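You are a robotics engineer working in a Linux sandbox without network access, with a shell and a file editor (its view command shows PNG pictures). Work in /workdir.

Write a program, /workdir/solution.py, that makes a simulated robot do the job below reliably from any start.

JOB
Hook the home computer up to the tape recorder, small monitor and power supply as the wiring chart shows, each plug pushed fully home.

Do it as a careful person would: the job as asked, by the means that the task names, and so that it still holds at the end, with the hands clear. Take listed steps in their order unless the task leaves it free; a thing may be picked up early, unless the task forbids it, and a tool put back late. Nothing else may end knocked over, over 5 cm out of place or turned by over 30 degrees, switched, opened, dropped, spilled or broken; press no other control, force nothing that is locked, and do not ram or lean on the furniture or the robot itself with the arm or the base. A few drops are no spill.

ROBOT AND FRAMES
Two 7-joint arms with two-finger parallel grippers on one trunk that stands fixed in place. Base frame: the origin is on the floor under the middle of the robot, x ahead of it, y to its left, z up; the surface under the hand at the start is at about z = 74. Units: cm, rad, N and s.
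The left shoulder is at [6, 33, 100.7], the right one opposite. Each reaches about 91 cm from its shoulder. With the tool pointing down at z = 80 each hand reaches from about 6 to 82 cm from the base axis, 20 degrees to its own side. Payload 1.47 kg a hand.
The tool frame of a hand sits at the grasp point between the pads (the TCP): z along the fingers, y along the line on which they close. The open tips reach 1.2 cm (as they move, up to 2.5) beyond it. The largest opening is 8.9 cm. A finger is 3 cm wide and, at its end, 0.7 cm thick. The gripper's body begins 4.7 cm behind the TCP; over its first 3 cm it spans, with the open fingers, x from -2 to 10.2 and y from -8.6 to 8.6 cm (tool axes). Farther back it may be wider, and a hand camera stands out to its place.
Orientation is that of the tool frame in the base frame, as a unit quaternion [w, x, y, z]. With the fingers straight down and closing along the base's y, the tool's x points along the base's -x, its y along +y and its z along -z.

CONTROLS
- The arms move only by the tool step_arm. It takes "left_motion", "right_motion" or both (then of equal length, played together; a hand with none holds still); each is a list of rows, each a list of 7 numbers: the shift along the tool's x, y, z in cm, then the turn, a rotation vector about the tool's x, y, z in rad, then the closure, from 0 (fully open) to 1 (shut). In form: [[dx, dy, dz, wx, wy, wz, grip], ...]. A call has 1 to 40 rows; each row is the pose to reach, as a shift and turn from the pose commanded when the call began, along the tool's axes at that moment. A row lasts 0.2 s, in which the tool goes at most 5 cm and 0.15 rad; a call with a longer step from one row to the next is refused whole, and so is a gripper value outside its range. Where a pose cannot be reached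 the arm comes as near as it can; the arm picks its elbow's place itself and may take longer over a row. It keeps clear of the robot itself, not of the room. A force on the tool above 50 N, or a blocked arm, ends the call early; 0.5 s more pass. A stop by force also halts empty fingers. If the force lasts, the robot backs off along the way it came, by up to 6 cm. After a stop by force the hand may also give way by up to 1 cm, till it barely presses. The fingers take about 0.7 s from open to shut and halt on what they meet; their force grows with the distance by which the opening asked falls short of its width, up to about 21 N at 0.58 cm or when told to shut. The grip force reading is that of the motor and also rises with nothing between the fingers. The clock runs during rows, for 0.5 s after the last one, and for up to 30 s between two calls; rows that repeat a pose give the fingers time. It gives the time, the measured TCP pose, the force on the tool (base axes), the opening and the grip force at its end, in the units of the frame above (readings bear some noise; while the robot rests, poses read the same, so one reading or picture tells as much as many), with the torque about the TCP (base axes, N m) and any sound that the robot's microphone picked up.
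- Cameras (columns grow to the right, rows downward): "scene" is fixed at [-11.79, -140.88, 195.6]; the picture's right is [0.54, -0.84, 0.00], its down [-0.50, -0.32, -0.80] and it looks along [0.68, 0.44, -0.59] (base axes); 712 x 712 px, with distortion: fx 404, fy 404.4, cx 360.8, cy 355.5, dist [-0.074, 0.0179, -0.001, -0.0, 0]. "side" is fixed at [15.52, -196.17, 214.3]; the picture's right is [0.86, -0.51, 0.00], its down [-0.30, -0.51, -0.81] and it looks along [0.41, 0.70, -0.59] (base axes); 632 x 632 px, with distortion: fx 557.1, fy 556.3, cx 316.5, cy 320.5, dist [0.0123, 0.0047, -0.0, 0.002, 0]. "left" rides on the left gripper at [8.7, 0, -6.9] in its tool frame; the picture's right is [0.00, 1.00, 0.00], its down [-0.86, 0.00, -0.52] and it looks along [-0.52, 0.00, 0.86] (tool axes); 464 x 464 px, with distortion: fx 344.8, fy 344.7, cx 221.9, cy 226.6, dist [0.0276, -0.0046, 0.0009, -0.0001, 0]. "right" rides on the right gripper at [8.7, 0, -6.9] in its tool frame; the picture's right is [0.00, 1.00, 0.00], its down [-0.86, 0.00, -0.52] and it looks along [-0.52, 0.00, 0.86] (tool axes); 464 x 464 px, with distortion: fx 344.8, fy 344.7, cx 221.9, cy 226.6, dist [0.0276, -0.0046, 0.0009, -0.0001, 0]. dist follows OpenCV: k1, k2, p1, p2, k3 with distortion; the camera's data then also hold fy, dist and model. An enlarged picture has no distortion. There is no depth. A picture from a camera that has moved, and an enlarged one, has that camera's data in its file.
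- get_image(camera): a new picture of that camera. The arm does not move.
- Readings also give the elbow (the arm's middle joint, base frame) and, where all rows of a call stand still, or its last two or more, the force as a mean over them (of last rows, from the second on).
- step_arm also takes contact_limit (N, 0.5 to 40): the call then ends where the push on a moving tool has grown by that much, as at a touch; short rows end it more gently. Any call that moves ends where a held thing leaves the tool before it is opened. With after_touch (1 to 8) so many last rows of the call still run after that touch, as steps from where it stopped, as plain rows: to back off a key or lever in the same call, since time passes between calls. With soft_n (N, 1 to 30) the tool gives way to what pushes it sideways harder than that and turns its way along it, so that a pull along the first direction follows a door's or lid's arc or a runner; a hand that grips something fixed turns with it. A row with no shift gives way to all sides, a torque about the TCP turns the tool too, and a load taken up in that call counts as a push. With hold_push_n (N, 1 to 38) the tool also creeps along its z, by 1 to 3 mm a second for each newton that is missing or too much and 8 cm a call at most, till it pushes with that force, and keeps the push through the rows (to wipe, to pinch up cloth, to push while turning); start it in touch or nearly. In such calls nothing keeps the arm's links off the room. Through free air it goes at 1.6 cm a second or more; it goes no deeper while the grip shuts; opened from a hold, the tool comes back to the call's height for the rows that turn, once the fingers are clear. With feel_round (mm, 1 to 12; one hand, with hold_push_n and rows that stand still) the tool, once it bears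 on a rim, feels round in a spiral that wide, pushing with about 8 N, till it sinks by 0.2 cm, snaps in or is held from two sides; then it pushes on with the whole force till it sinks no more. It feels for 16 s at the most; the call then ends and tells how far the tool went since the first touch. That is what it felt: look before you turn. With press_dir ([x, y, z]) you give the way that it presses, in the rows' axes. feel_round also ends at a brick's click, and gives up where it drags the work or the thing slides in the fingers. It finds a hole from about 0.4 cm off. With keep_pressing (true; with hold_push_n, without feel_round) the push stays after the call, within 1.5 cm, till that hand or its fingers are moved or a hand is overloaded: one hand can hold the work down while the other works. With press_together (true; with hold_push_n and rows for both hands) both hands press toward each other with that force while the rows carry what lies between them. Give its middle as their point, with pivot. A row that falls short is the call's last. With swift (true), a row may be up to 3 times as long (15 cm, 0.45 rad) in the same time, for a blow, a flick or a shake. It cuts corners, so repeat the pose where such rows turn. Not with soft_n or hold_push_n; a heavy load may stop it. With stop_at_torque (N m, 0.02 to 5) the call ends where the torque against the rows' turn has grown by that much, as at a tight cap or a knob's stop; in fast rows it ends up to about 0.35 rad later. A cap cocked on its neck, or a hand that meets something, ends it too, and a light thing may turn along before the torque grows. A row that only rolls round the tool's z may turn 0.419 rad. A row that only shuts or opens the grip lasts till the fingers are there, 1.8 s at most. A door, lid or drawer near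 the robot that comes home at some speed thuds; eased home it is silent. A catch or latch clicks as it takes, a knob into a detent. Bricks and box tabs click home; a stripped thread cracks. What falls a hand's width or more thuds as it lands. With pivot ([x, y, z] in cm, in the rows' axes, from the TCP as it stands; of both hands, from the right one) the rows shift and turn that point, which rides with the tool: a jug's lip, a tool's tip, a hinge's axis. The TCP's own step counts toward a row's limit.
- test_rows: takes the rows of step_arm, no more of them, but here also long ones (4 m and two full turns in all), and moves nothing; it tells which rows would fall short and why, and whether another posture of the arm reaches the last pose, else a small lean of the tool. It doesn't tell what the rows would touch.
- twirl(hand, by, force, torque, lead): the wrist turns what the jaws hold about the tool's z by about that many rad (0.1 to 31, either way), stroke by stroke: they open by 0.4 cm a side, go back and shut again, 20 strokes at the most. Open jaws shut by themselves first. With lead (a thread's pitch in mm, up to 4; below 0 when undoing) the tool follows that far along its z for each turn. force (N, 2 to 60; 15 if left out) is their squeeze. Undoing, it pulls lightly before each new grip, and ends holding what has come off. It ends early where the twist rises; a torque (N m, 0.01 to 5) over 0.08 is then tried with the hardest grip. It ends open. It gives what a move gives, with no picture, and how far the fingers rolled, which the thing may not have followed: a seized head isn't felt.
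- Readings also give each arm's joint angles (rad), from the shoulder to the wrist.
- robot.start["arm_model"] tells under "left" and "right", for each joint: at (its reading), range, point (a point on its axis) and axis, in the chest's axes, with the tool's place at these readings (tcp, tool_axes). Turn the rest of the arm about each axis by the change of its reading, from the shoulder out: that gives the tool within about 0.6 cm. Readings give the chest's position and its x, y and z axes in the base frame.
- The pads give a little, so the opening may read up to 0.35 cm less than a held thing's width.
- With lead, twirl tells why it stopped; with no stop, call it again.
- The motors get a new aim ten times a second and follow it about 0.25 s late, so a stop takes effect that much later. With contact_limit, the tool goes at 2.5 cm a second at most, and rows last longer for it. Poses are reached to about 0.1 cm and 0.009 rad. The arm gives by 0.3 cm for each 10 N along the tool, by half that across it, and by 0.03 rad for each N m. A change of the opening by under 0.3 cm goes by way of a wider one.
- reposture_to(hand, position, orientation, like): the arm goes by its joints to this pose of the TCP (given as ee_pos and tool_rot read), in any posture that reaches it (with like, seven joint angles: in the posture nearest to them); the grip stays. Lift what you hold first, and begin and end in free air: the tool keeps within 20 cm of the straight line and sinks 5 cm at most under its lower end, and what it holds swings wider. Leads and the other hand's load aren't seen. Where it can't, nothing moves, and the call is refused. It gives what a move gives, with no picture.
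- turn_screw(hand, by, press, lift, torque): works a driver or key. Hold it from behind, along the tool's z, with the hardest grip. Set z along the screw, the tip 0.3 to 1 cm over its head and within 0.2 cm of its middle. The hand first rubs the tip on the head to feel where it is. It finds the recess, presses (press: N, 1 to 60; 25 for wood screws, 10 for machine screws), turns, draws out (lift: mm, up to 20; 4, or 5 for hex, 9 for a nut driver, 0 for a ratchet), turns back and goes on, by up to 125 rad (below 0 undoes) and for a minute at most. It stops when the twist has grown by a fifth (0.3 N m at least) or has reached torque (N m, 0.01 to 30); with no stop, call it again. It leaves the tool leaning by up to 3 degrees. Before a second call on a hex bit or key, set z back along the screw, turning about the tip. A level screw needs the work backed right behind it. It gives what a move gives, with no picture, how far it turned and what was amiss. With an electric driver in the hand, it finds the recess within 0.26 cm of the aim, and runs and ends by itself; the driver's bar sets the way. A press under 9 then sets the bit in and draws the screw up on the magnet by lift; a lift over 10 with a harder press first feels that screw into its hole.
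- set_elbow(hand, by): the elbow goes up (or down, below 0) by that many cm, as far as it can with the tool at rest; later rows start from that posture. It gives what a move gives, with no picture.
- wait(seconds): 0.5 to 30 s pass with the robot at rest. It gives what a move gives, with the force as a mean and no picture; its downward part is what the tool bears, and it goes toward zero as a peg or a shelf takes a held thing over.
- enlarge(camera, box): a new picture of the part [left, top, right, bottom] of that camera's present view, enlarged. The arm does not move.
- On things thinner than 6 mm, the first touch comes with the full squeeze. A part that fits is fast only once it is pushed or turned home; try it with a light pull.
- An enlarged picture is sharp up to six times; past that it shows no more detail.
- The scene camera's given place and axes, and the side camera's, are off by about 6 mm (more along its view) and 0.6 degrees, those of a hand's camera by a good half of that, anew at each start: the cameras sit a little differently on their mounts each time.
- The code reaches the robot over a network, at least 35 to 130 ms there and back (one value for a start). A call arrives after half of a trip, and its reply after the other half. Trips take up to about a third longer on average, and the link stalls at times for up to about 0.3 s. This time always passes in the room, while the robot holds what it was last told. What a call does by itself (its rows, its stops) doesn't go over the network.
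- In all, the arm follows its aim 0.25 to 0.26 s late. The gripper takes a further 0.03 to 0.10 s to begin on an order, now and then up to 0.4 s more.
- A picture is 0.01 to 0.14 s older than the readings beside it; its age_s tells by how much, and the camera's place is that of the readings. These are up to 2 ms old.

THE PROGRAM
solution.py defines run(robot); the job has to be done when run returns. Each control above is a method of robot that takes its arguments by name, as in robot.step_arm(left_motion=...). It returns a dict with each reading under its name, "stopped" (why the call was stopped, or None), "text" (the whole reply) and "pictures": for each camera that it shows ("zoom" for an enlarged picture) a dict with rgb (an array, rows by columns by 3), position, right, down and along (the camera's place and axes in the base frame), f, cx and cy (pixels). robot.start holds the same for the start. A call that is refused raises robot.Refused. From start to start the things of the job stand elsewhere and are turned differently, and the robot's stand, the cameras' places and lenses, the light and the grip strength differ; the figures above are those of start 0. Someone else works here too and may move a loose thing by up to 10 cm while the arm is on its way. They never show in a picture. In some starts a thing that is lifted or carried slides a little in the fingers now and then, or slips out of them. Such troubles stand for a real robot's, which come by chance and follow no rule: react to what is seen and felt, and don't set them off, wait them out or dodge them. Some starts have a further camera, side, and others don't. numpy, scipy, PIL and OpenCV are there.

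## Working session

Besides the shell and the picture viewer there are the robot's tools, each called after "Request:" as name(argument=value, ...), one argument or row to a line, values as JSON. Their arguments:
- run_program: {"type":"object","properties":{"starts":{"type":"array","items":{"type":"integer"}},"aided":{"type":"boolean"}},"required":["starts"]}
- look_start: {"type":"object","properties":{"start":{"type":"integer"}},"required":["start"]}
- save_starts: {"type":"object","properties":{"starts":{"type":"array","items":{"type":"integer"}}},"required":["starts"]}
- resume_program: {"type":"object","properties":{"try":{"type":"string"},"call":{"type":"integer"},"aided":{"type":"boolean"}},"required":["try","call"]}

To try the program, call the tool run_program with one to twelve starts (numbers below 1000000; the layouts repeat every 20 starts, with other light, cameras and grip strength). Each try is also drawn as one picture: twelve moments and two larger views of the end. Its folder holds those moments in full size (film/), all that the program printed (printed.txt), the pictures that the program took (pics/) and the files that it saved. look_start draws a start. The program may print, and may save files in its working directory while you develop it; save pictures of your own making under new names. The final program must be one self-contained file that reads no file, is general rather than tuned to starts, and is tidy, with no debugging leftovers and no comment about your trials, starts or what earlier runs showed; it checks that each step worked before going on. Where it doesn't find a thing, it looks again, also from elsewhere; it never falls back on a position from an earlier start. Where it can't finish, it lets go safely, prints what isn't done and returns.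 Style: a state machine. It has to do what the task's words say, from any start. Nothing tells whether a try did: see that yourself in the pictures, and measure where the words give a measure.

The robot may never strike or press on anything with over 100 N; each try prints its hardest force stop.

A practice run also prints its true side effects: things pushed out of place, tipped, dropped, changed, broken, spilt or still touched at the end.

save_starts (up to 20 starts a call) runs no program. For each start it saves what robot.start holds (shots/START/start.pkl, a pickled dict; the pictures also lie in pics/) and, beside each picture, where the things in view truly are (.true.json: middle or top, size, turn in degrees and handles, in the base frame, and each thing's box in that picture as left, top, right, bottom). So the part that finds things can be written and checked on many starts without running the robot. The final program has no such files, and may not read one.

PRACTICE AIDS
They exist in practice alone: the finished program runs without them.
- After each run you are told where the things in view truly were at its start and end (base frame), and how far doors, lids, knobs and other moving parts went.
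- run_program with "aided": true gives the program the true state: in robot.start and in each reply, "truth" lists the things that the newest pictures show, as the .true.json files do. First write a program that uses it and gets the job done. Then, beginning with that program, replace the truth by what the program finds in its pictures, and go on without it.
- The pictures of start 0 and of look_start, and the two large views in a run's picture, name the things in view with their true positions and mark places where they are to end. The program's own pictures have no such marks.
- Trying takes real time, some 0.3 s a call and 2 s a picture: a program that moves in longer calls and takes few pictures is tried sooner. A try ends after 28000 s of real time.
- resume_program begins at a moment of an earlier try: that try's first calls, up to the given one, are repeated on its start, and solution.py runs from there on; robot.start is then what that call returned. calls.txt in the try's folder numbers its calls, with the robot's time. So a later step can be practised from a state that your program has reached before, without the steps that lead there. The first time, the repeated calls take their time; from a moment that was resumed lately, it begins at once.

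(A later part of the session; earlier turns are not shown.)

```bash
cd /workdir && wc -l src/*.py dev/footer.py && cat mk.sh && cat src/00_head.py src/10_geometry.py src/20_arm.py
```

```text
   49 src/00_head.py
   67 src/10_geometry.py
   87 src/20_arm.py
  129 src/30_views.py
   86 src/40_shapes.py
  224 src/50_finding.py
  117 src/60_hand.py
  152 src/70_scene.py
  164 src/80_planning.py
  377 src/90_job.py
   92 dev/footer.py
 1544 total
#!/bin/bash
cd /workdir
python3 - "$@" <<'PY'
import glob,sys
s='\n\n\n'.join(open(f).read().strip('\n') for f in sorted(glob.glob('src/*.py')))+'\n'
open('final.py','w').write(s)
if 'final' not in sys.argv: s+=open('dev/footer.py').read()
open('solution.py','w').write(s)
compile(s,'solution.py','exec'); print(len(s.split('\n')),'lines')
PY
"""Wires the home computer to the tape recorder, the monitor and the power supply.

The hand cameras find the devices and the plugs by fitting their outlines to the pictures. Each plug
is gripped from above and behind, shown to the camera together with its socket, and pushed in by
small corrected steps till it snaps home. Units are cm, rad and N.
"""
import itertools
from collections import Counter, namedtuple
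from enum import Enum, auto

import cv2
import numpy as np
from numpy import radians
from numpy.linalg import norm
from scipy.spatial.transform import Rotation

# The wiring chart, in the order of the work: the power goes in last.
Link = namedtuple("Link", "colour device label")
CHART = [Link("white", "recorder", "EAR"), Link("white", "computer", "EAR"),
         Link("red", "recorder", "MIC"), Link("red", "computer", "MIC"),
         Link("yellow", "computer", "VIDEO"), Link("yellow", "monitor", "VIDEO"),
         Link("black", "computer", "POWER")]

# The devices: width, depth and height, and how far left of the front's middle each socket lies.
DEVICES = {"recorder": (14.0, 21.5, 6.0), "computer": (30.0, 20.5, 6.0), "monitor": (21.0, 21.0, 21.0)}
SOCKETS = {"recorder": {"MIC": 3.0, "EAR": -3.0},
           "computer": {"EAR": 10.5, "MIC": 3.5, "VIDEO": -3.5, "POWER": -10.5},
           "monitor": {"VIDEO": 6.0}}
SOCKET_HEIGHT = 3.0
RING_RADIUS = 0.75

# The plugs: length and radius of each pin; place and radius of the rims of the body and the boot.
PINS = {"white": (1.4, 0.175), "red": (1.4, 0.175), "yellow": (1.0, 0.225), "black": (1.0, 0.275)}
BODY = [(0.0, 0.71), (-2.35, 0.71), (-2.85, 0.5)]
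BOOT = [(-2.75, 0.42), (-3.8, 0.28)]
AXIS_HEIGHT = 0.6

# The robot.
ROUGH_TABLE_HEIGHT = 74.0
WORK_AREA = ((15.0, -50.0), (85.0, 65.0))
NEAREST_WALL = 49.0
FULL_OPENING = 8.87
FINGER_REACH = 2.5
FINGER_HALF_WIDTH = 1.5
FOREARM_OFFSET = 8.0
LINK_RADIUS = 6.0
LOWEST_ELBOW = 108.0


# --------------------------------------------------------------------------- geometry

UP = np.array([0.0, 0.0, 1.0])
FINGERS_DOWN = np.diag([-1.0, 1.0, -1.0])


def turn(vector):
    """Rotation matrix of a rotation vector."""
    return cv2.Rodrigues(np.asarray(vector, float))[0]


def turn_vector(matrix):
    return Rotation.from_matrix(matrix).as_rotvec()


def attitude(yaw=0.0, pitch=0.0, roll=0.0):
    """Axes whose x heads along yaw, is raised by pitch and has the frame rolled about it."""
    return turn([0, 0, yaw]) @ turn([0, -pitch, 0]) @ turn([roll, 0, 0])


def heading(yaw):
    return np.array([np.cos(yaw), np.sin(yaw), 0.0])


def wrap(angle):
    return (angle + np.pi) % (2 * np.pi) - np.pi


class Pose:
    """A place and a set of axes (the columns of R)."""

    def __init__(self, p, R):
        self.p, self.R = np.array(p, float), np.array(R, float)

    def __matmul__(self, other):
        return Pose(self.apply(other.p), self.R @ other.R)

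    def apply(self, points):
        return np.asarray(points, float) @ self.R.T + self.p

    def inverse(self):
        return Pose(-self.R.T @ self.p, self.R.T)

    def shifted(self, by):
        return Pose(self.p + by, self.R)

    def line_to(self, goal, stride, swing=0.12):
        """Evenly spaced poses up to goal, at most stride (cm) and swing (rad) apart."""
        spin = turn_vector(self.R.T @ goal.R)
        n = int(max(1, np.ceil(norm(goal.p - self.p) / stride), np.ceil(norm(spin) / swing)))
        return [Pose(self.p + (goal.p - self.p) * k / n, self.R @ turn(spin * k / n))
                for k in range(1, n + 1)]

    @property
    def yaw(self):
        return np.arctan2(self.R[1, 0], self.R[0, 0])

    @property
    def pitch(self):
        return np.arcsin(np.clip(self.R[2, 0], -1, 1))


def tool_pose(p, tilt, yaw=0.0, roll=0.0):
    """Fingers down, their tips swung forward by tilt, the camera on the near side."""
    return Pose(p, attitude(yaw, 0.0, roll) @ attitude(pitch=tilt) @ FINGERS_DOWN)


# --------------------------------------------------------------------------- arm model

class ArmModel:
    """Kinematics of one arm, to foresee its joint limits and where its links will be."""

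    def __init__(self, model, chest, side):
        self.side = side
        self.zero = np.array(model["at"])
        self.limits = np.array(model["range"])
        self.points = chest.apply(model["point"])
        axes = np.array(model["axis"]) @ chest.R.T
        self.axes = axes / norm(axes, axis=1, keepdims=True)
        self.tool = chest @ Pose(model["tcp"], np.array(model["tool_axes"]).T)

    def frames(self, joints):
        """A point on each joint's axis, the axes, and the tool's pose."""
        points, axes = np.empty((7, 3)), np.empty((7, 3))
        R, p = np.eye(3), np.zeros(3)
        for i in range(7):
            points[i], axes[i] = R @ self.points[i] + p, R @ self.axes[i]
            R = R @ turn(self.axes[i] * (joints[i] - self.zero[i]))
            p = points[i] - R @ self.points[i]
        return points, axes, Pose(p, R) @ self.tool

    @staticmethod
    def lean(points):
        """Angle of the elbow out of the upright plane through shoulder and wrist, left positive."""
        reach, elbow = points[4] - points[0], points[3] - points[0]
        left = np.cross(UP, reach)
        return np.arctan2(elbow @ left * norm(reach), elbow @ np.cross(reach, left))

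    def _linearise(self, joints, goal):
        points, axes, tool = self.frames(joints)
        jacobian = np.vstack([np.cross(axes, tool.p - points).T / 100, axes.T])
        miss = np.r_[(goal.p - tool.p) / 100, cv2.Rodrigues(goal.R @ tool.R.T)[0].ravel()]
        return jacobian, miss, points, axes

    def solve(self, goal, lean, present):
        """Joint angles that reach goal with the elbow at this lean, or None.

        The shoulder has two ways to hold the arm alike; it stays in the way of the present posture.
        """
        inward = -self.side * np.sign(lean)
        joints = np.array([-0.9 * inward, -0.6, 0.9 * inward, 2.3, 0.6 * inward, 0.8, 2.8 * inward])
        for _ in range(40):
            jacobian, miss, points, axes = self._linearise(joints, goal)
            now, slope = self.lean(points), np.zeros(7)
            for i in range(4):
                moved = points.copy()
                moved[i + 1:] += 1e-4 * np.cross(axes[i], points[i + 1:] - points[i])
                slope[i] = wrap(self.lean(moved) - now) / 1e-4
            jacobian, miss = np.vstack([jacobian, 0.3 * slope]), np.r_[miss, 0.3 * wrap(lean - now)]
            if norm(miss) < 2e-4:
                if abs(present[1]) > 0.6 and present[1] * joints[1] < 0:
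                    joints[:3] = joints[:3] * [1, -1, 1] + [np.pi, 0, np.pi]
                return wrap(joints - self.limits.mean(1)) + self.limits.mean(1)
            step = np.linalg.solve(jacobian.T @ jacobian + 1e-5 * np.eye(7), jacobian.T @ miss)
            joints += step * min(1.0, 0.4 / np.abs(step).max())
        return None

    def follow(self, joints, goals):
        """The postures passed on straight lines through goals with least joint motion, or None."""
        postures, here = [np.array(joints, float)], self.frames(joints)[2]
        for goal in goals:
            for pose in here.line_to(goal, 2.5):
                joints = postures[-1].copy()
                for _ in range(3):
                    jacobian, miss = self._linearise(joints, pose)[:2]
                    joints += jacobian.T @ np.linalg.solve(jacobian @ jacobian.T + 1e-5 * np.eye(6), miss)
                if norm(miss) > 0.01:
                    return None
                postures.append(joints)
            here = goal
        return postures

    def spare(self, joints):
        """How far a posture is from the joints' limits: 1 is ample, 0 is at a limit."""
        left = np.minimum(joints - self.limits[:, 0], self.limits[:, 1] - joints)
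        return min(np.delete(left, 3).min() / 0.4, (self.limits[3, 1] - joints[3]) / 0.25, (joints[3] - 0.6) / 0.5)

    def links(self, joints):
        """Points along the middle of the arm from the elbow to the wrist, and the tool's pose."""
        points, axes, tool = self.frames(joints)
        forearm = points[3] + self.side * (FOREARM_OFFSET * axes[3] - np.outer([0, 10, 20], axes[4]))
        return np.vstack([points[3], forearm, points[4]]), tool
```

```bash
cd /workdir && cat src/30_views.py src/40_shapes.py
```

```text
# --------------------------------------------------------------------------- pictures

def pick(image, pixels):
    """The image's values at these (column, row) places; zero outside it."""
    grid = pixels.reshape(-1, pixels.shape[-2], 2).astype(np.float32)
    return cv2.remap(image, grid, None, cv2.INTER_LINEAR).reshape(pixels.shape[:-1] + image.shape[2:])


class View:
    """A picture, freed of distortion and held as log colours, with the camera that took it."""

    def __init__(self, picture):
        self.camera = Pose(picture["position"], np.array([picture[k] for k in ("right", "down", "along")]).T)
        self.focal, self.centre = picture["f"], np.array([picture["cx"], picture["cy"]])
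        rgb = np.asarray(picture["rgb"], np.float32)
        if "dist" in picture:
            given, ideal = (np.array([[self.focal, 0, self.centre[0]], [0, fy, self.centre[1]], [0, 0, 1]])
                            for fy in (picture.get("fy", self.focal), self.focal))
            maps = cv2.initUndistortRectifyMap(given, np.array(picture["dist"], float), None, ideal,
                                               rgb.shape[1::-1], cv2.CV_32FC1)
            rgb = cv2.remap(rgb, *maps, cv2.INTER_CUBIC, borderMode=cv2.BORDER_REPLICATE)
        self.colours = np.log(np.maximum(rgb, 0) + 10)
        self.clear = np.ones(rgb.shape[:2], np.float32)
        self._slopes = {}

    def project(self, points):
        seen = (np.asarray(points, float) - self.camera.p) @ self.camera.R
        return self.focal * seen[..., :2] / np.maximum(seen[..., 2:], 0.1) + self.centre

    def at_height(self, pixels, z):
        """Where the rays through these pixels meet the level plane at z."""
        flat = (np.asarray(pixels, float) - self.centre) / self.focal
        rays = np.concatenate([flat, np.ones_like(flat[..., :1])], -1) @ self.camera.R.T
        return self.camera.p + rays * (z - self.camera.p[2]) / np.minimum(rays[..., 2:], -1e-3)

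    def scale(self, point):
        """Pixels to the centimetre at this point."""
        return self.focal / max((point - self.camera.p) @ self.camera.R[:, 2], 1.0)

    def colour_at(self, points):
        return pick(self.colours, self.project(points))

    def shows(self, points):
        return pick(self.clear, self.project(points)) > 0.99

    def cover(self, corners):
        """Mark as hidden what lies behind the convex body with these corners."""
        hull = cv2.convexHull(np.round(self.project(corners)).astype(np.int32))
        cv2.fillConvexPoly(self.clear, hull, 0.0)

    def edge_strength(self, points, directions, blur):
        """From 0 to 1: how plainly an edge runs through each point in its direction."""
        sigma = max(0.7, round(blur, 1))
        if sigma not in self._slopes:
            smooth = cv2.GaussianBlur(self.colours, (0, 0), sigma)
            self._slopes[sigma] = [cv2.Sobel(smooth, cv2.CV_32F, dx, 1 - dx) * (sigma + 0.5) / 8 for dx in (1, 0)]
        pixels = self.project(points)
        way = self.project(points + 0.01 * directions) - pixels
        way /= norm(way, axis=-1, keepdims=True) + 1e-9
        sx, sy = (pick(slope, pixels) for slope in self._slopes[sigma])
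        across = norm(sx * way[..., 1:] - sy * way[..., :1], axis=-1)
        along = norm(sx * way[..., :1] + sy * way[..., 1:], axis=-1)
        strength = np.maximum(across - along, 0)
        return strength / (strength + 0.25)


def line(a, b, spacing, weight=1.0):
    """Points of an outline along a straight edge, as rows of place, direction and weight."""
    a, b = np.array(a, float), np.array(b, float)
    n = max(2, int(norm(b - a) / spacing))
    places = a + np.outer((np.arange(n) + 0.5) / n, b - a)
    return np.c_[places, np.tile((b - a) / norm(b - a), (n, 1)), np.full(n, weight)]


def arc(centre, u, v, angles, weight=1.0):
    """Points of an outline along a circle with the radii u and v."""
    cos, sin = np.cos(angles)[:, None], np.sin(angles)[:, None]
    u, v = np.array(u, float), np.array(v, float)
    return np.c_[centre + cos * u + sin * v, (cos * v - sin * u) / norm(u), np.full(len(angles), weight)]


def box(low, high):
    return np.array(list(itertools.product(*zip(low, high))), float)


def fit(views, outline, guess, spread, blurs):
    """The pose near guess at which an outline lies best on the edges in the views, and how well.

    outline(eye) gives the edges seen from a place in the thing's own frame. spread is the leeway in
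    x, y, z, yaw, pitch and roll, and blurs (cm) lead the search from coarse to fine.
    """
    spread = np.array(spread, float)
    free = np.flatnonzero(spread)
    random = np.random.default_rng(0)

    def poses(trials):
        values = np.zeros((len(trials), 6))
        values[:, free] = trials * spread[free]
        turns = Rotation.from_euler("ZYX", values[:, 3:] * [1, -1, 1]).as_matrix()
        return guess.apply(values[:, :3]), guess.R @ turns

    def match(trials, parts, blur):
        places, axes = poses(trials)
        total, weight = np.zeros(len(trials)), 1e-9
        for view, edges in parts:
            points = places[:, None] + edges[:, :3] @ axes.transpose(0, 2, 1)
            directions = edges[:, 3:6] @ axes.transpose(0, 2, 1)
            total += view.edge_strength(points, directions, blur * view.scale(guess.p)) @ edges[:, 6]
            weight += edges[:, 6].sum()
        return total / weight

    mean, scatter, pose, parts = np.zeros(len(free)), np.eye(len(free)), guess, []
    for blur in blurs:
        parts = [(view, outline(pose.inverse().apply(view.camera.p))) for view in views]
        parts = [(view, edges[view.shows(pose.apply(edges[:, :3]))]) for view, edges in parts]
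        parts = [(view, edges) for view, edges in parts if len(edges) >= 8]
        if not parts:
            return guess, 0.0
        for _ in range(2 + len(free)):
            trials = random.multivariate_normal(mean, scatter, 60 + 40 * len(free))
            merit = match(trials, parts, blur) - 0.004 * (trials ** 2).sum(1)
            best = trials[np.argsort(-merit)[:len(trials) // 8]]
            scatter = (best - mean).T @ (best - mean) / len(best) + 1e-5 * np.eye(len(free))
            mean = best.mean(0)
        scatter *= 3
        pose = Pose(*(value[0] for value in poses(mean[None])))
    return pose, float(match(mean[None], parts, blurs[-1])[0])


# --------------------------------------------------------------------------- shapes

def finger_outline(_eye):
    """The tips of the fully open fingers, in the tool's frame."""
    return np.vstack([part for side in (1, -1) for part in (
        line([1.5, side * 5.26, -0.45], [1.5, side * 5.26, 0.95], 0.15),
        line([1.5, side * 5.16, 1.05], [1.5, side * 4.66, 1.05], 0.06),
        line([1.2, side * 4.46, 1.0], [-1.1, side * 4.46, 1.0], 0.25),
        line([-1.38, side * 4.46, 0.6], [-1.38, side * 4.46, -1.6], 0.2))])


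def plug_outline(colour, eye, with_pin=True):
    """A plug seen from eye. Its frame lies in the front of its six-sided body, x along the pin."""
    angles = radians(np.arange(0, 420, 60))
    front, shoulder, rear = (np.c_[np.full(7, x), radius * np.cos(angles), radius * np.sin(angles)] for x, radius in BODY)
    flank, taper = (np.sum(np.cross(b - a, np.roll(a, -1, 0) - a) * (eye - a), 1)[:6] > 0
                    for a, b in ((front, shoulder), (shoulder, rear)))
    parts = []
    for k in range(6):
        for a, b, faces, spacing in ((front, shoulder, flank, 0.25), (shoulder, rear, taper, 0.1)):
            if faces[k - 1] or faces[k]:
                parts.append(line(a[k], b[k], spacing, 0.5 if faces[k - 1] and faces[k] else 1.0))
        for rim, shown in ((front, flank[k] or eye[0] > 0), (shoulder, flank[k] != taper[k]), (rear, flank[k] and taper[k])):
            if shown:
                parts.append(line(rim[k], rim[k + 1], 0.1))
    side = np.cross([1, 0, 0], eye)
    side /= norm(side)
    top = np.cross(side, [1, 0, 0])
    parts += [line(*([x, 0, 0] + radius * out for x, radius in BOOT), 0.15) for out in (side, -side)]
    parts += [arc([x, 0, 0], radius * side, radius * top, radians(np.arange(15, 180, 25)), 0.7) for x, radius in BOOT]
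    if with_pin:
        length, radius = PINS[colour]
        tip = np.array([length - radius, 0, 0])
        ahead = np.cross(eye - tip, side)
        pin = np.vstack([line(radius * out, tip + radius * out, 0.15) for out in (side, -side)]
                        + [arc(tip, radius * side, radius * ahead / norm(ahead), radians(np.arange(10, 180, 20)))])
        over_body = pin[:, :3] + (eye - pin[:, :3]) * (pin[:, :1] / np.maximum(pin[:, :1] - eye[0], 0.1))
        parts.append(pin[over_body @ top > 0.68])
    return np.vstack(parts)


def ring_outline(pin_radius):
    """The hole and the collar of a socket, in the socket's frame."""
    return np.vstack([arc(np.zeros(3), [0, radius, 0], [0, 0, radius], radians(np.arange(0, 360, 12)))
                      for radius in (pin_radius + 0.045, RING_RADIUS)])


def face_outline(name, filled=()):
    """A device's front. Its frame lies on the table under the middle of the front, x inward."""
    width, _, height = DEVICES[name]
    side, low, high = width / 2 - 0.1, 0.4, height - 0.35
    parts = [line([0, -side + 0.5, z], [0, side - 0.5, z], 0.6) for z in (low, high)]
    parts += [line([0.1, y, low + 0.4], [0.1, y, high - 0.3], 0.4) for y in (-side, side)]
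    if name == "monitor":
        corners = [[0, y, z] for y, z in ((-8.9, 6.5), (8.9, 6.5), (8.9, 19.6), (-8.9, 19.6))]
        parts += [line(corners[k - 1], corners[k], 0.6) for k in range(4)]
    for label, y in SOCKETS[name].items():
        if label not in filled:
            parts += [arc([0, y, SOCKET_HEIGHT], [0, radius, 0], [0, 0, radius], np.arange(8) * np.pi / 4)
                      for radius in (0.27, RING_RADIUS)]
    return np.vstack(parts)


def finger_corners(opening):
    """For each finger, the corners of two bodies that enclose it and its linkage, in the tool's frame."""
    tip = 2.6 - 1.4 * (opening / FULL_OPENING) ** 3
    inner = opening / 2 - 0.15
    return [np.vstack(body) * [1, side, 1] for side in (1, -1) for body in (
        [box([-1.6, inner, tip - 4.5], [1.6, inner + 1.3, tip])],
        [box([-1.6, inner, tip - 4.5], [1.6, inner + 2.0, tip - 2.8]), box([-1.6, 1.5, -5], [1.6, inner + 5, -4])])]


def fingertips(opening):
    """The outer corners of the fingers' ends, in the tool's frame."""
    return box([-FINGER_HALF_WIDTH, -opening / 2 - 0.8, FINGER_REACH], [FINGER_HALF_WIDTH, opening / 2 + 0.8, FINGER_REACH])


def gripper_hull(opening):
    """Points on the outside of the gripper, in the tool's frame: fingers, knuckles, body, camera."""
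    finger, knuckle = opening / 2 + 0.8, 5.3 + 0.37 * opening
    bodies = [([-1.5, -finger, -1.0], [1.5, finger, FINGER_REACH]), ([-1.5, -knuckle, -7.7], [1.5, knuckle, -3.5]),
              ([-2.5, -5.3, -15.0], [2.5, 5.3, -7.7]), ([-5.5, -2.5, -12.5], [-3.2, 2.5, -8.3]),
              ([2.5, -2.5, -10.0], [10.2, 2.5, -4.7])]
    return np.vstack([list(itertools.product(*np.linspace(low, high, 3).T)) for low, high in bodies])
```

```bash
cd /workdir && cat src/50_finding.py
```

```text
# --------------------------------------------------------------------------- finding things in pictures

Sighting = namedtuple("Sighting", "pose quality")
GRIP_LEEWAY = [0.12, 0.12, 0, 0.05, 0.03, 0.1]


def same_plug(one, other):
    return norm(one.apply([-1.4, 0, 0]) - other.apply([-1.4, 0, 0])) < 1.3


def ring_marks(view, places, clear_within=1.0):
    """For each place: how much it looks like a dark hole in an even collar, and the collar's colour."""
    angles = np.arange(12) * np.pi / 6
    around = np.c_[np.zeros(12), np.cos(angles), np.sin(angles)]
    hole = view.colour_at(places[:, None] + 0.07 * around[::3]).mean((1, 2))
    collar = view.colour_at(places[:, None] + 0.5 * around)
    light = collar.mean(2)
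    shown = view.shows(places[:, None] + clear_within * around[::3]).all(1)
    return shown * (light.mean(1) - 2.5 * light.std(1) - hole), collar.mean(1)


def ring_places(view, table):
    """Places at the sockets' height that look like a free socket, the likeliest first."""
    light, pixels = view.colours.mean(2), []
    for sigma in (1.0, 2.0, 4.0):
        smooth = cv2.GaussianBlur(light, (0, 0), sigma)
        pits = (smooth == cv2.erode(smooth, np.ones((5, 5)))) & (cv2.GaussianBlur(light, (0, 0), 2 * sigma) > smooth + 0.02)
        pixels.append(np.argwhere(pits)[:, ::-1])
    pixels = np.vstack(pixels)
    if not len(pixels):
        return []
    places = view.at_height(pixels, table + SOCKET_HEIGHT)
    within = ((places[:, :2] > WORK_AREA[0]) & (places[:, :2] < WORK_AREA[1])).all(1)
    marks, kept = ring_marks(view, places)[0] * within, []
    for k in np.argsort(-marks)[:40]:
        if marks[k] > 0.03 and all(norm(places[k] - other) > 0.6 for other in kept):
            kept.append(places[k])
    return kept


def device_around(view, ring):
    """Which device a socket belongs to, by the tones around it."""
    collar = ring_marks(view, ring[None])[1][0]
    face = np.median(view.colour_at(ring + [[0, y, z] for y in (-1.5, -1.1, 1.1, 1.5) for z in (-0.5, 0.3)]), 0)
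    above = np.median(view.colour_at(ring + [[0, y, z] for y in (-2, -1, 0, 1) for z in (3.9, 4.4)]), 0)
    if face.mean() < collar.mean() - 0.35:
        return "recorder"
    return "computer" if above.mean() > face.mean() else "monitor"


def device_candidates(views, name, table, filled):
    """Poses at which a device may stand that shows a free socket in one of the views, with their match."""
    edges, guesses = face_outline(name, filled), []
    axes = np.array([attitude(yaw) for yaw in radians(np.arange(-40, 41, 2.5))])
    for ring in (ring for view in views for ring in ring_places(view, table) if device_around(view, ring) == name):
        for y in (y for label, y in SOCKETS[name].items() if label not in filled):
            places = ring - axes @ [0, y, SOCKET_HEIGHT]
            points, ways = places[:, None] + edges[:, :3] @ axes.transpose(0, 2, 1), edges[:, 3:6] @ axes.transpose(0, 2, 1)
            total, count = 0.0, 30.0
            for view in views:
                shown = view.shows(points)
                total = total + (view.edge_strength(points, ways, round(0.15 * view.scale(ring))) * shown).sum(1)
                count = count + shown.sum(1)
            k = np.argmax(total / count)
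            guesses.append(((total / count)[k], Pose(places[k], axes[k])))
    guesses.sort(key=lambda guess: -guess[0])
    return [track_device(views, name, pose, filled) for _, pose in guesses[:3]]


def track_device(views, name, guess, filled):
    return fit(views, lambda eye: face_outline(name, filled), guess, [0.25, 0.25, 0, 0.03, 0, 0], [0.15, 0.06])


def clutter(views, name, pose):
    """How many edges cross the lower front of a device and the table before it, which are both plain."""
    side = DEVICES[name][0] / 2 - 1
    points = pose.apply([[x, y, z] for y in np.arange(-side, side, 0.15)
                         for x, z in ((0, 1.1), (0, 1.8), (0, 3), (-1.5, 0), (-3, 0))])
    strength = np.concatenate([view.edge_strength(points, pose.R[:, 0], 0.06 * view.scale(pose.p))[view.shows(points)]
                               for view in views])
    return strength.mean() if len(strength) else 1.0


class TopView:
    """The free part of the table as seen straight from above, resampled from a view."""
    STEP = 0.125

    def __init__(self, view, z, is_free):
        height, width = view.clear.shape
        reach = view.at_height([[0, 0], [width, 0], [0, height], [width, height]], z)[:, :2]
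        self.low, high = np.maximum(reach.min(0), WORK_AREA[0]), np.minimum(reach.max(0), WORK_AREA[1])
        xs, ys = (np.arange(a, max(a + 8, b), self.STEP) for a, b in zip(self.low, high))
        self.view = view
        self.points = np.stack([*np.meshgrid(xs, ys, indexing="ij"), np.full((len(xs), len(ys)), z)], -1)
        shown = view.shows(self.points)
        self.free = shown & is_free(self.points)
        colours = view.colour_at(self.points)
        cast = np.median(colours[self.free], 0) if self.free.any() else 0.0
        self.tones = np.where(shown[..., None], colours - cast, 0).astype(np.float32)
        light, disc = self.tones.mean(-1), cv2.getStructuringElement(cv2.MORPH_ELLIPSE, (21, 21))
        self.ground = ((cv2.medianBlur(np.clip(light * 60 + 128.5, 0, 255).astype(np.uint8), 41) - 128.0) / 60).astype(np.float32)
        self.lighter = light - np.maximum(self.ground, cv2.morphologyEx(light, cv2.MORPH_OPEN, disc))
        self.darker = np.minimum(self.ground, cv2.morphologyEx(light, cv2.MORPH_CLOSE, disc)) - light

    def evidence(self, colour):
        """From 0 to 1: how much each spot has a lead's colour."""
        red, green, blue = np.moveaxis(self.tones, -1, 0)
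        plain = np.clip((0.45 - np.ptp(self.tones, axis=-1)) / 0.15, 0, 1)
        measure = {"red": (red - green - 0.4) / 0.25, "yellow": (green - blue - 0.4) / 0.25,
                   "white": (self.lighter - 0.04) / 0.1 * plain,
                   "black": (self.darker - 0.3) / 0.3 * plain}[colour]
        evidence = (np.clip(measure, 0, 1) * self.free).astype(np.float32)
        return cv2.morphologyEx(evidence, cv2.MORPH_CLOSE, cv2.getStructuringElement(cv2.MORPH_ELLIPSE, (7, 7)))

    def plug_likeness(self, evidence, middles, yaws):
        """How much each place shows a full body with nothing beside or ahead of it and a lead behind."""
        ahead, left = np.c_[np.cos(yaws), np.sin(yaws)], np.c_[-np.sin(yaws), np.cos(yaws)]
        slant = (middles - self.view.camera.p)[:, :2] / (self.view.camera.p[2] - middles[:, 2:])
        wider = np.hypot(1, (slant * left).sum(1))[:, None]
        longer = 0.6 * np.abs((slant * ahead).sum(1))[:, None]

        def patch(x_range, y_range, end=0, image=evidence):
            xs, ys = (grid.ravel() for grid in np.meshgrid(np.linspace(*x_range, 5), np.linspace(*y_range, 5)))
            spots = middles[:, None, :2] + (xs + end * longer)[..., None] * ahead[:, None] \
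                + (ys * wider)[..., None] * left[:, None]
            return pick(image, (spots - self.low)[..., ::-1] / self.STEP).reshape(-1, 5, 5)

        body = [patch(xs, (-0.4, 0.4)) for xs in ((0.4, 1.2), (-1.2, -0.4))]
        body += [patch((-1, 1), (0.3 * side, 0.5 * side)) for side in (1, -1)]
        around = [patch(xs, (near * side, (near + 0.3) * side), end).mean((1, 2)) for side in (1, -1)
                  for xs, near, end in (((1.7, 2.4), 0.5, 1), ((-1, 1), 1.0, 0), ((-2.8, -1.9), 0.65, -1))]
        around.append(patch((3.1, 4.3), (-0.5, 0.5)).max(1).mean(1))
        lead = patch((-4.3, -2.2), (-0.4, 0.4)).max(1).mean(1)
        step = np.abs(np.subtract(*(patch((-1, 1), (1.3 * side, 2.0 * side), image=self.ground).mean((1, 2)) for side in (1, -1))))
        return np.min([part.mean((1, 2)) for part in body], 0) - 0.3 * np.max(around, 0) \
            - np.mean(around, 0) - 0.4 * (1 - lead) - 1.5 * np.maximum(step - 0.08, 0)

    def plugs(self, colour):
        """The plugs of one colour that lie here, the plainest first."""
        evidence = self.evidence(colour)
        blobs, found = cv2.GaussianBlur(evidence, (0, 0), 0.55 / self.STEP), []
        steps = np.arange(-0.6, 0.7, 0.15)
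        trials = np.array(list(itertools.product(steps, steps, [0], radians(np.arange(-180, 180, 10)))))
        for _ in range(8):
            peak = np.unravel_index(np.argmax(blobs), blobs.shape)
            if blobs[peak] < 0.4:
                break
            middles = self.points[peak] + trials[:, :3]
            likeness = self.plug_likeness(evidence, middles, trials[:, 3])
            blobs[norm(self.points - self.points[peak], axis=-1) < 1.5] = 0
            k = np.argmax(likeness)
            guess = Pose(middles[k] + 1.3 * heading(trials[k, 3]), attitude(trials[k, 3]))
            if likeness[k] > 0.2 and self.shows_plug(guess):
                pose, match = fit_plug(self.view, colour, guess, [0.25, 0.12, 0, 0.1, 0, 0], [0.12, 0.05])
                if match > 0.2:
                    found.append(Sighting(pose, likeness[k] + 2 * match))
        found.sort(key=lambda seen: -seen.quality)
        return [seen for k, seen in enumerate(found) if not any(same_plug(seen.pose, other.pose) for other in found[:k])]

    def shows_plug(self, pose):
        return self.view.shows(pose.apply([[x, 0, 0] for x in (2, 0, -2.8, -5)])).all()


def fit_plug(view, colour, guess, spread, blurs, with_pin=True):
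    return fit([view], lambda eye: plug_outline(colour, eye, with_pin), guess, spread, blurs)


def find_wall(view, recorder):
    """Where the wall stands that the table ends at, to the left of the recorder, or None."""
    xs, ys = recorder.p[0] + np.arange(-12, 12, 0.5), recorder.p[1] + np.arange(9, 30, 0.1)
    points = np.stack([*np.meshgrid(xs, ys), np.full((len(ys), len(xs)), recorder.p[2])], -1)
    shown = view.shows(points)
    strength = view.edge_strength(points, np.array([1.0, 0, 0]), 1.0)
    steady = np.array([np.percentile(row[seen], 35) if seen.sum() > 16 else 0 for row, seen in zip(strength, shown)])
    if steady.max() < 0.1:
        return None
    return ys[np.argmax(steady > 0.6 * steady.max())] + 1.2


def refit_plug(view, colour, guess, spread, rolls=(0,), with_pin=True):
    """A close fit from several starts, since shadows and the plug's own edges make false matches."""
    starts = [guess @ Pose([x, 0, 0], attitude(roll=radians(roll))) for x in (-0.35, 0, 0.35) for roll in rolls]
    fits = [fit_plug(view, colour, start, spread, [0.04, 0.02], with_pin) for start in starts]
    return max(fits, key=lambda found: found[1])


def gripped_plug(view, colour, guess, table):
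    """The pose of a plug just gripped on the table. The squeeze may have rolled, turned and tipped it."""
    pose, match = refit_plug(view, colour, guess, GRIP_LEEWAY, (-24, -12, 0, 12, 24))
    angles = radians(np.arange(0, 360, 60))
    corners = pose.apply([[x, radius * np.cos(a), radius * np.sin(a)] for x, radius in BODY for a in angles])
    middle = pose.apply([-1.4, 0, 0])
    return pose.shifted(view.at_height(view.project(middle), middle[2] + table - corners[:, 2].min()) - middle), match


def has_slid(view, colour, expected):
    """Whether a held plug shows plainly elsewhere than it is expected."""
    unmoved = fit_plug(view, colour, expected, np.array(GRIP_LEEWAY) / 5, [0.02])[1]
    pose, match = refit_plug(view, colour, expected, GRIP_LEEWAY)
    ends = [[0, 0, 0], [-2.8, 0, 0]]
    return match < 0.2 or (match > unmoved + 0.04 and norm(pose.apply(ends) - expected.apply(ends), axis=1).max() > 0.16)


def find_socket(view, socket, colour):
    """The place of the free socket for this colour's pin near where it is expected, or None."""
    spots = socket.apply([[x, y, 0] for x in np.arange(-1.2, 1.3, 0.08) for y in np.arange(-0.8, 0.85, 0.08)])
    marks = ring_marks(view, spots, 0.3)[0]
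    if marks.max() < 0.1:
        return None
    guess = Pose(spots[marks > 0.8 * marks.max()].mean(0), socket.R)
    fits = {radius: fit([view], lambda eye: ring_outline(radius), guess, [0.1, 0.06, 0, 0, 0, 0], [0.04, 0.015])
            for radius in {radius for _, radius in PINS.values()}}
    radius = max(fits, key=lambda radius: fits[radius][1])
    pose, match = fits[radius]
    return pose.p if radius == PINS[colour][1] and match > 0.25 else None


def seated_plug(view, socket, colour):
    """The pose of the plug that sticks in a socket, home or not, or None."""
    if find_socket(view, socket, colour) is not None:
        return None
    pose, match = refit_plug(view, colour, socket.shifted(-0.3 * socket.R[:, 0]), [0.15, 0.12, 0, 0.02, 0, 0.1],
                             (-20, 0, 20), with_pin=False)
    return pose if match > 0.17 else None
```

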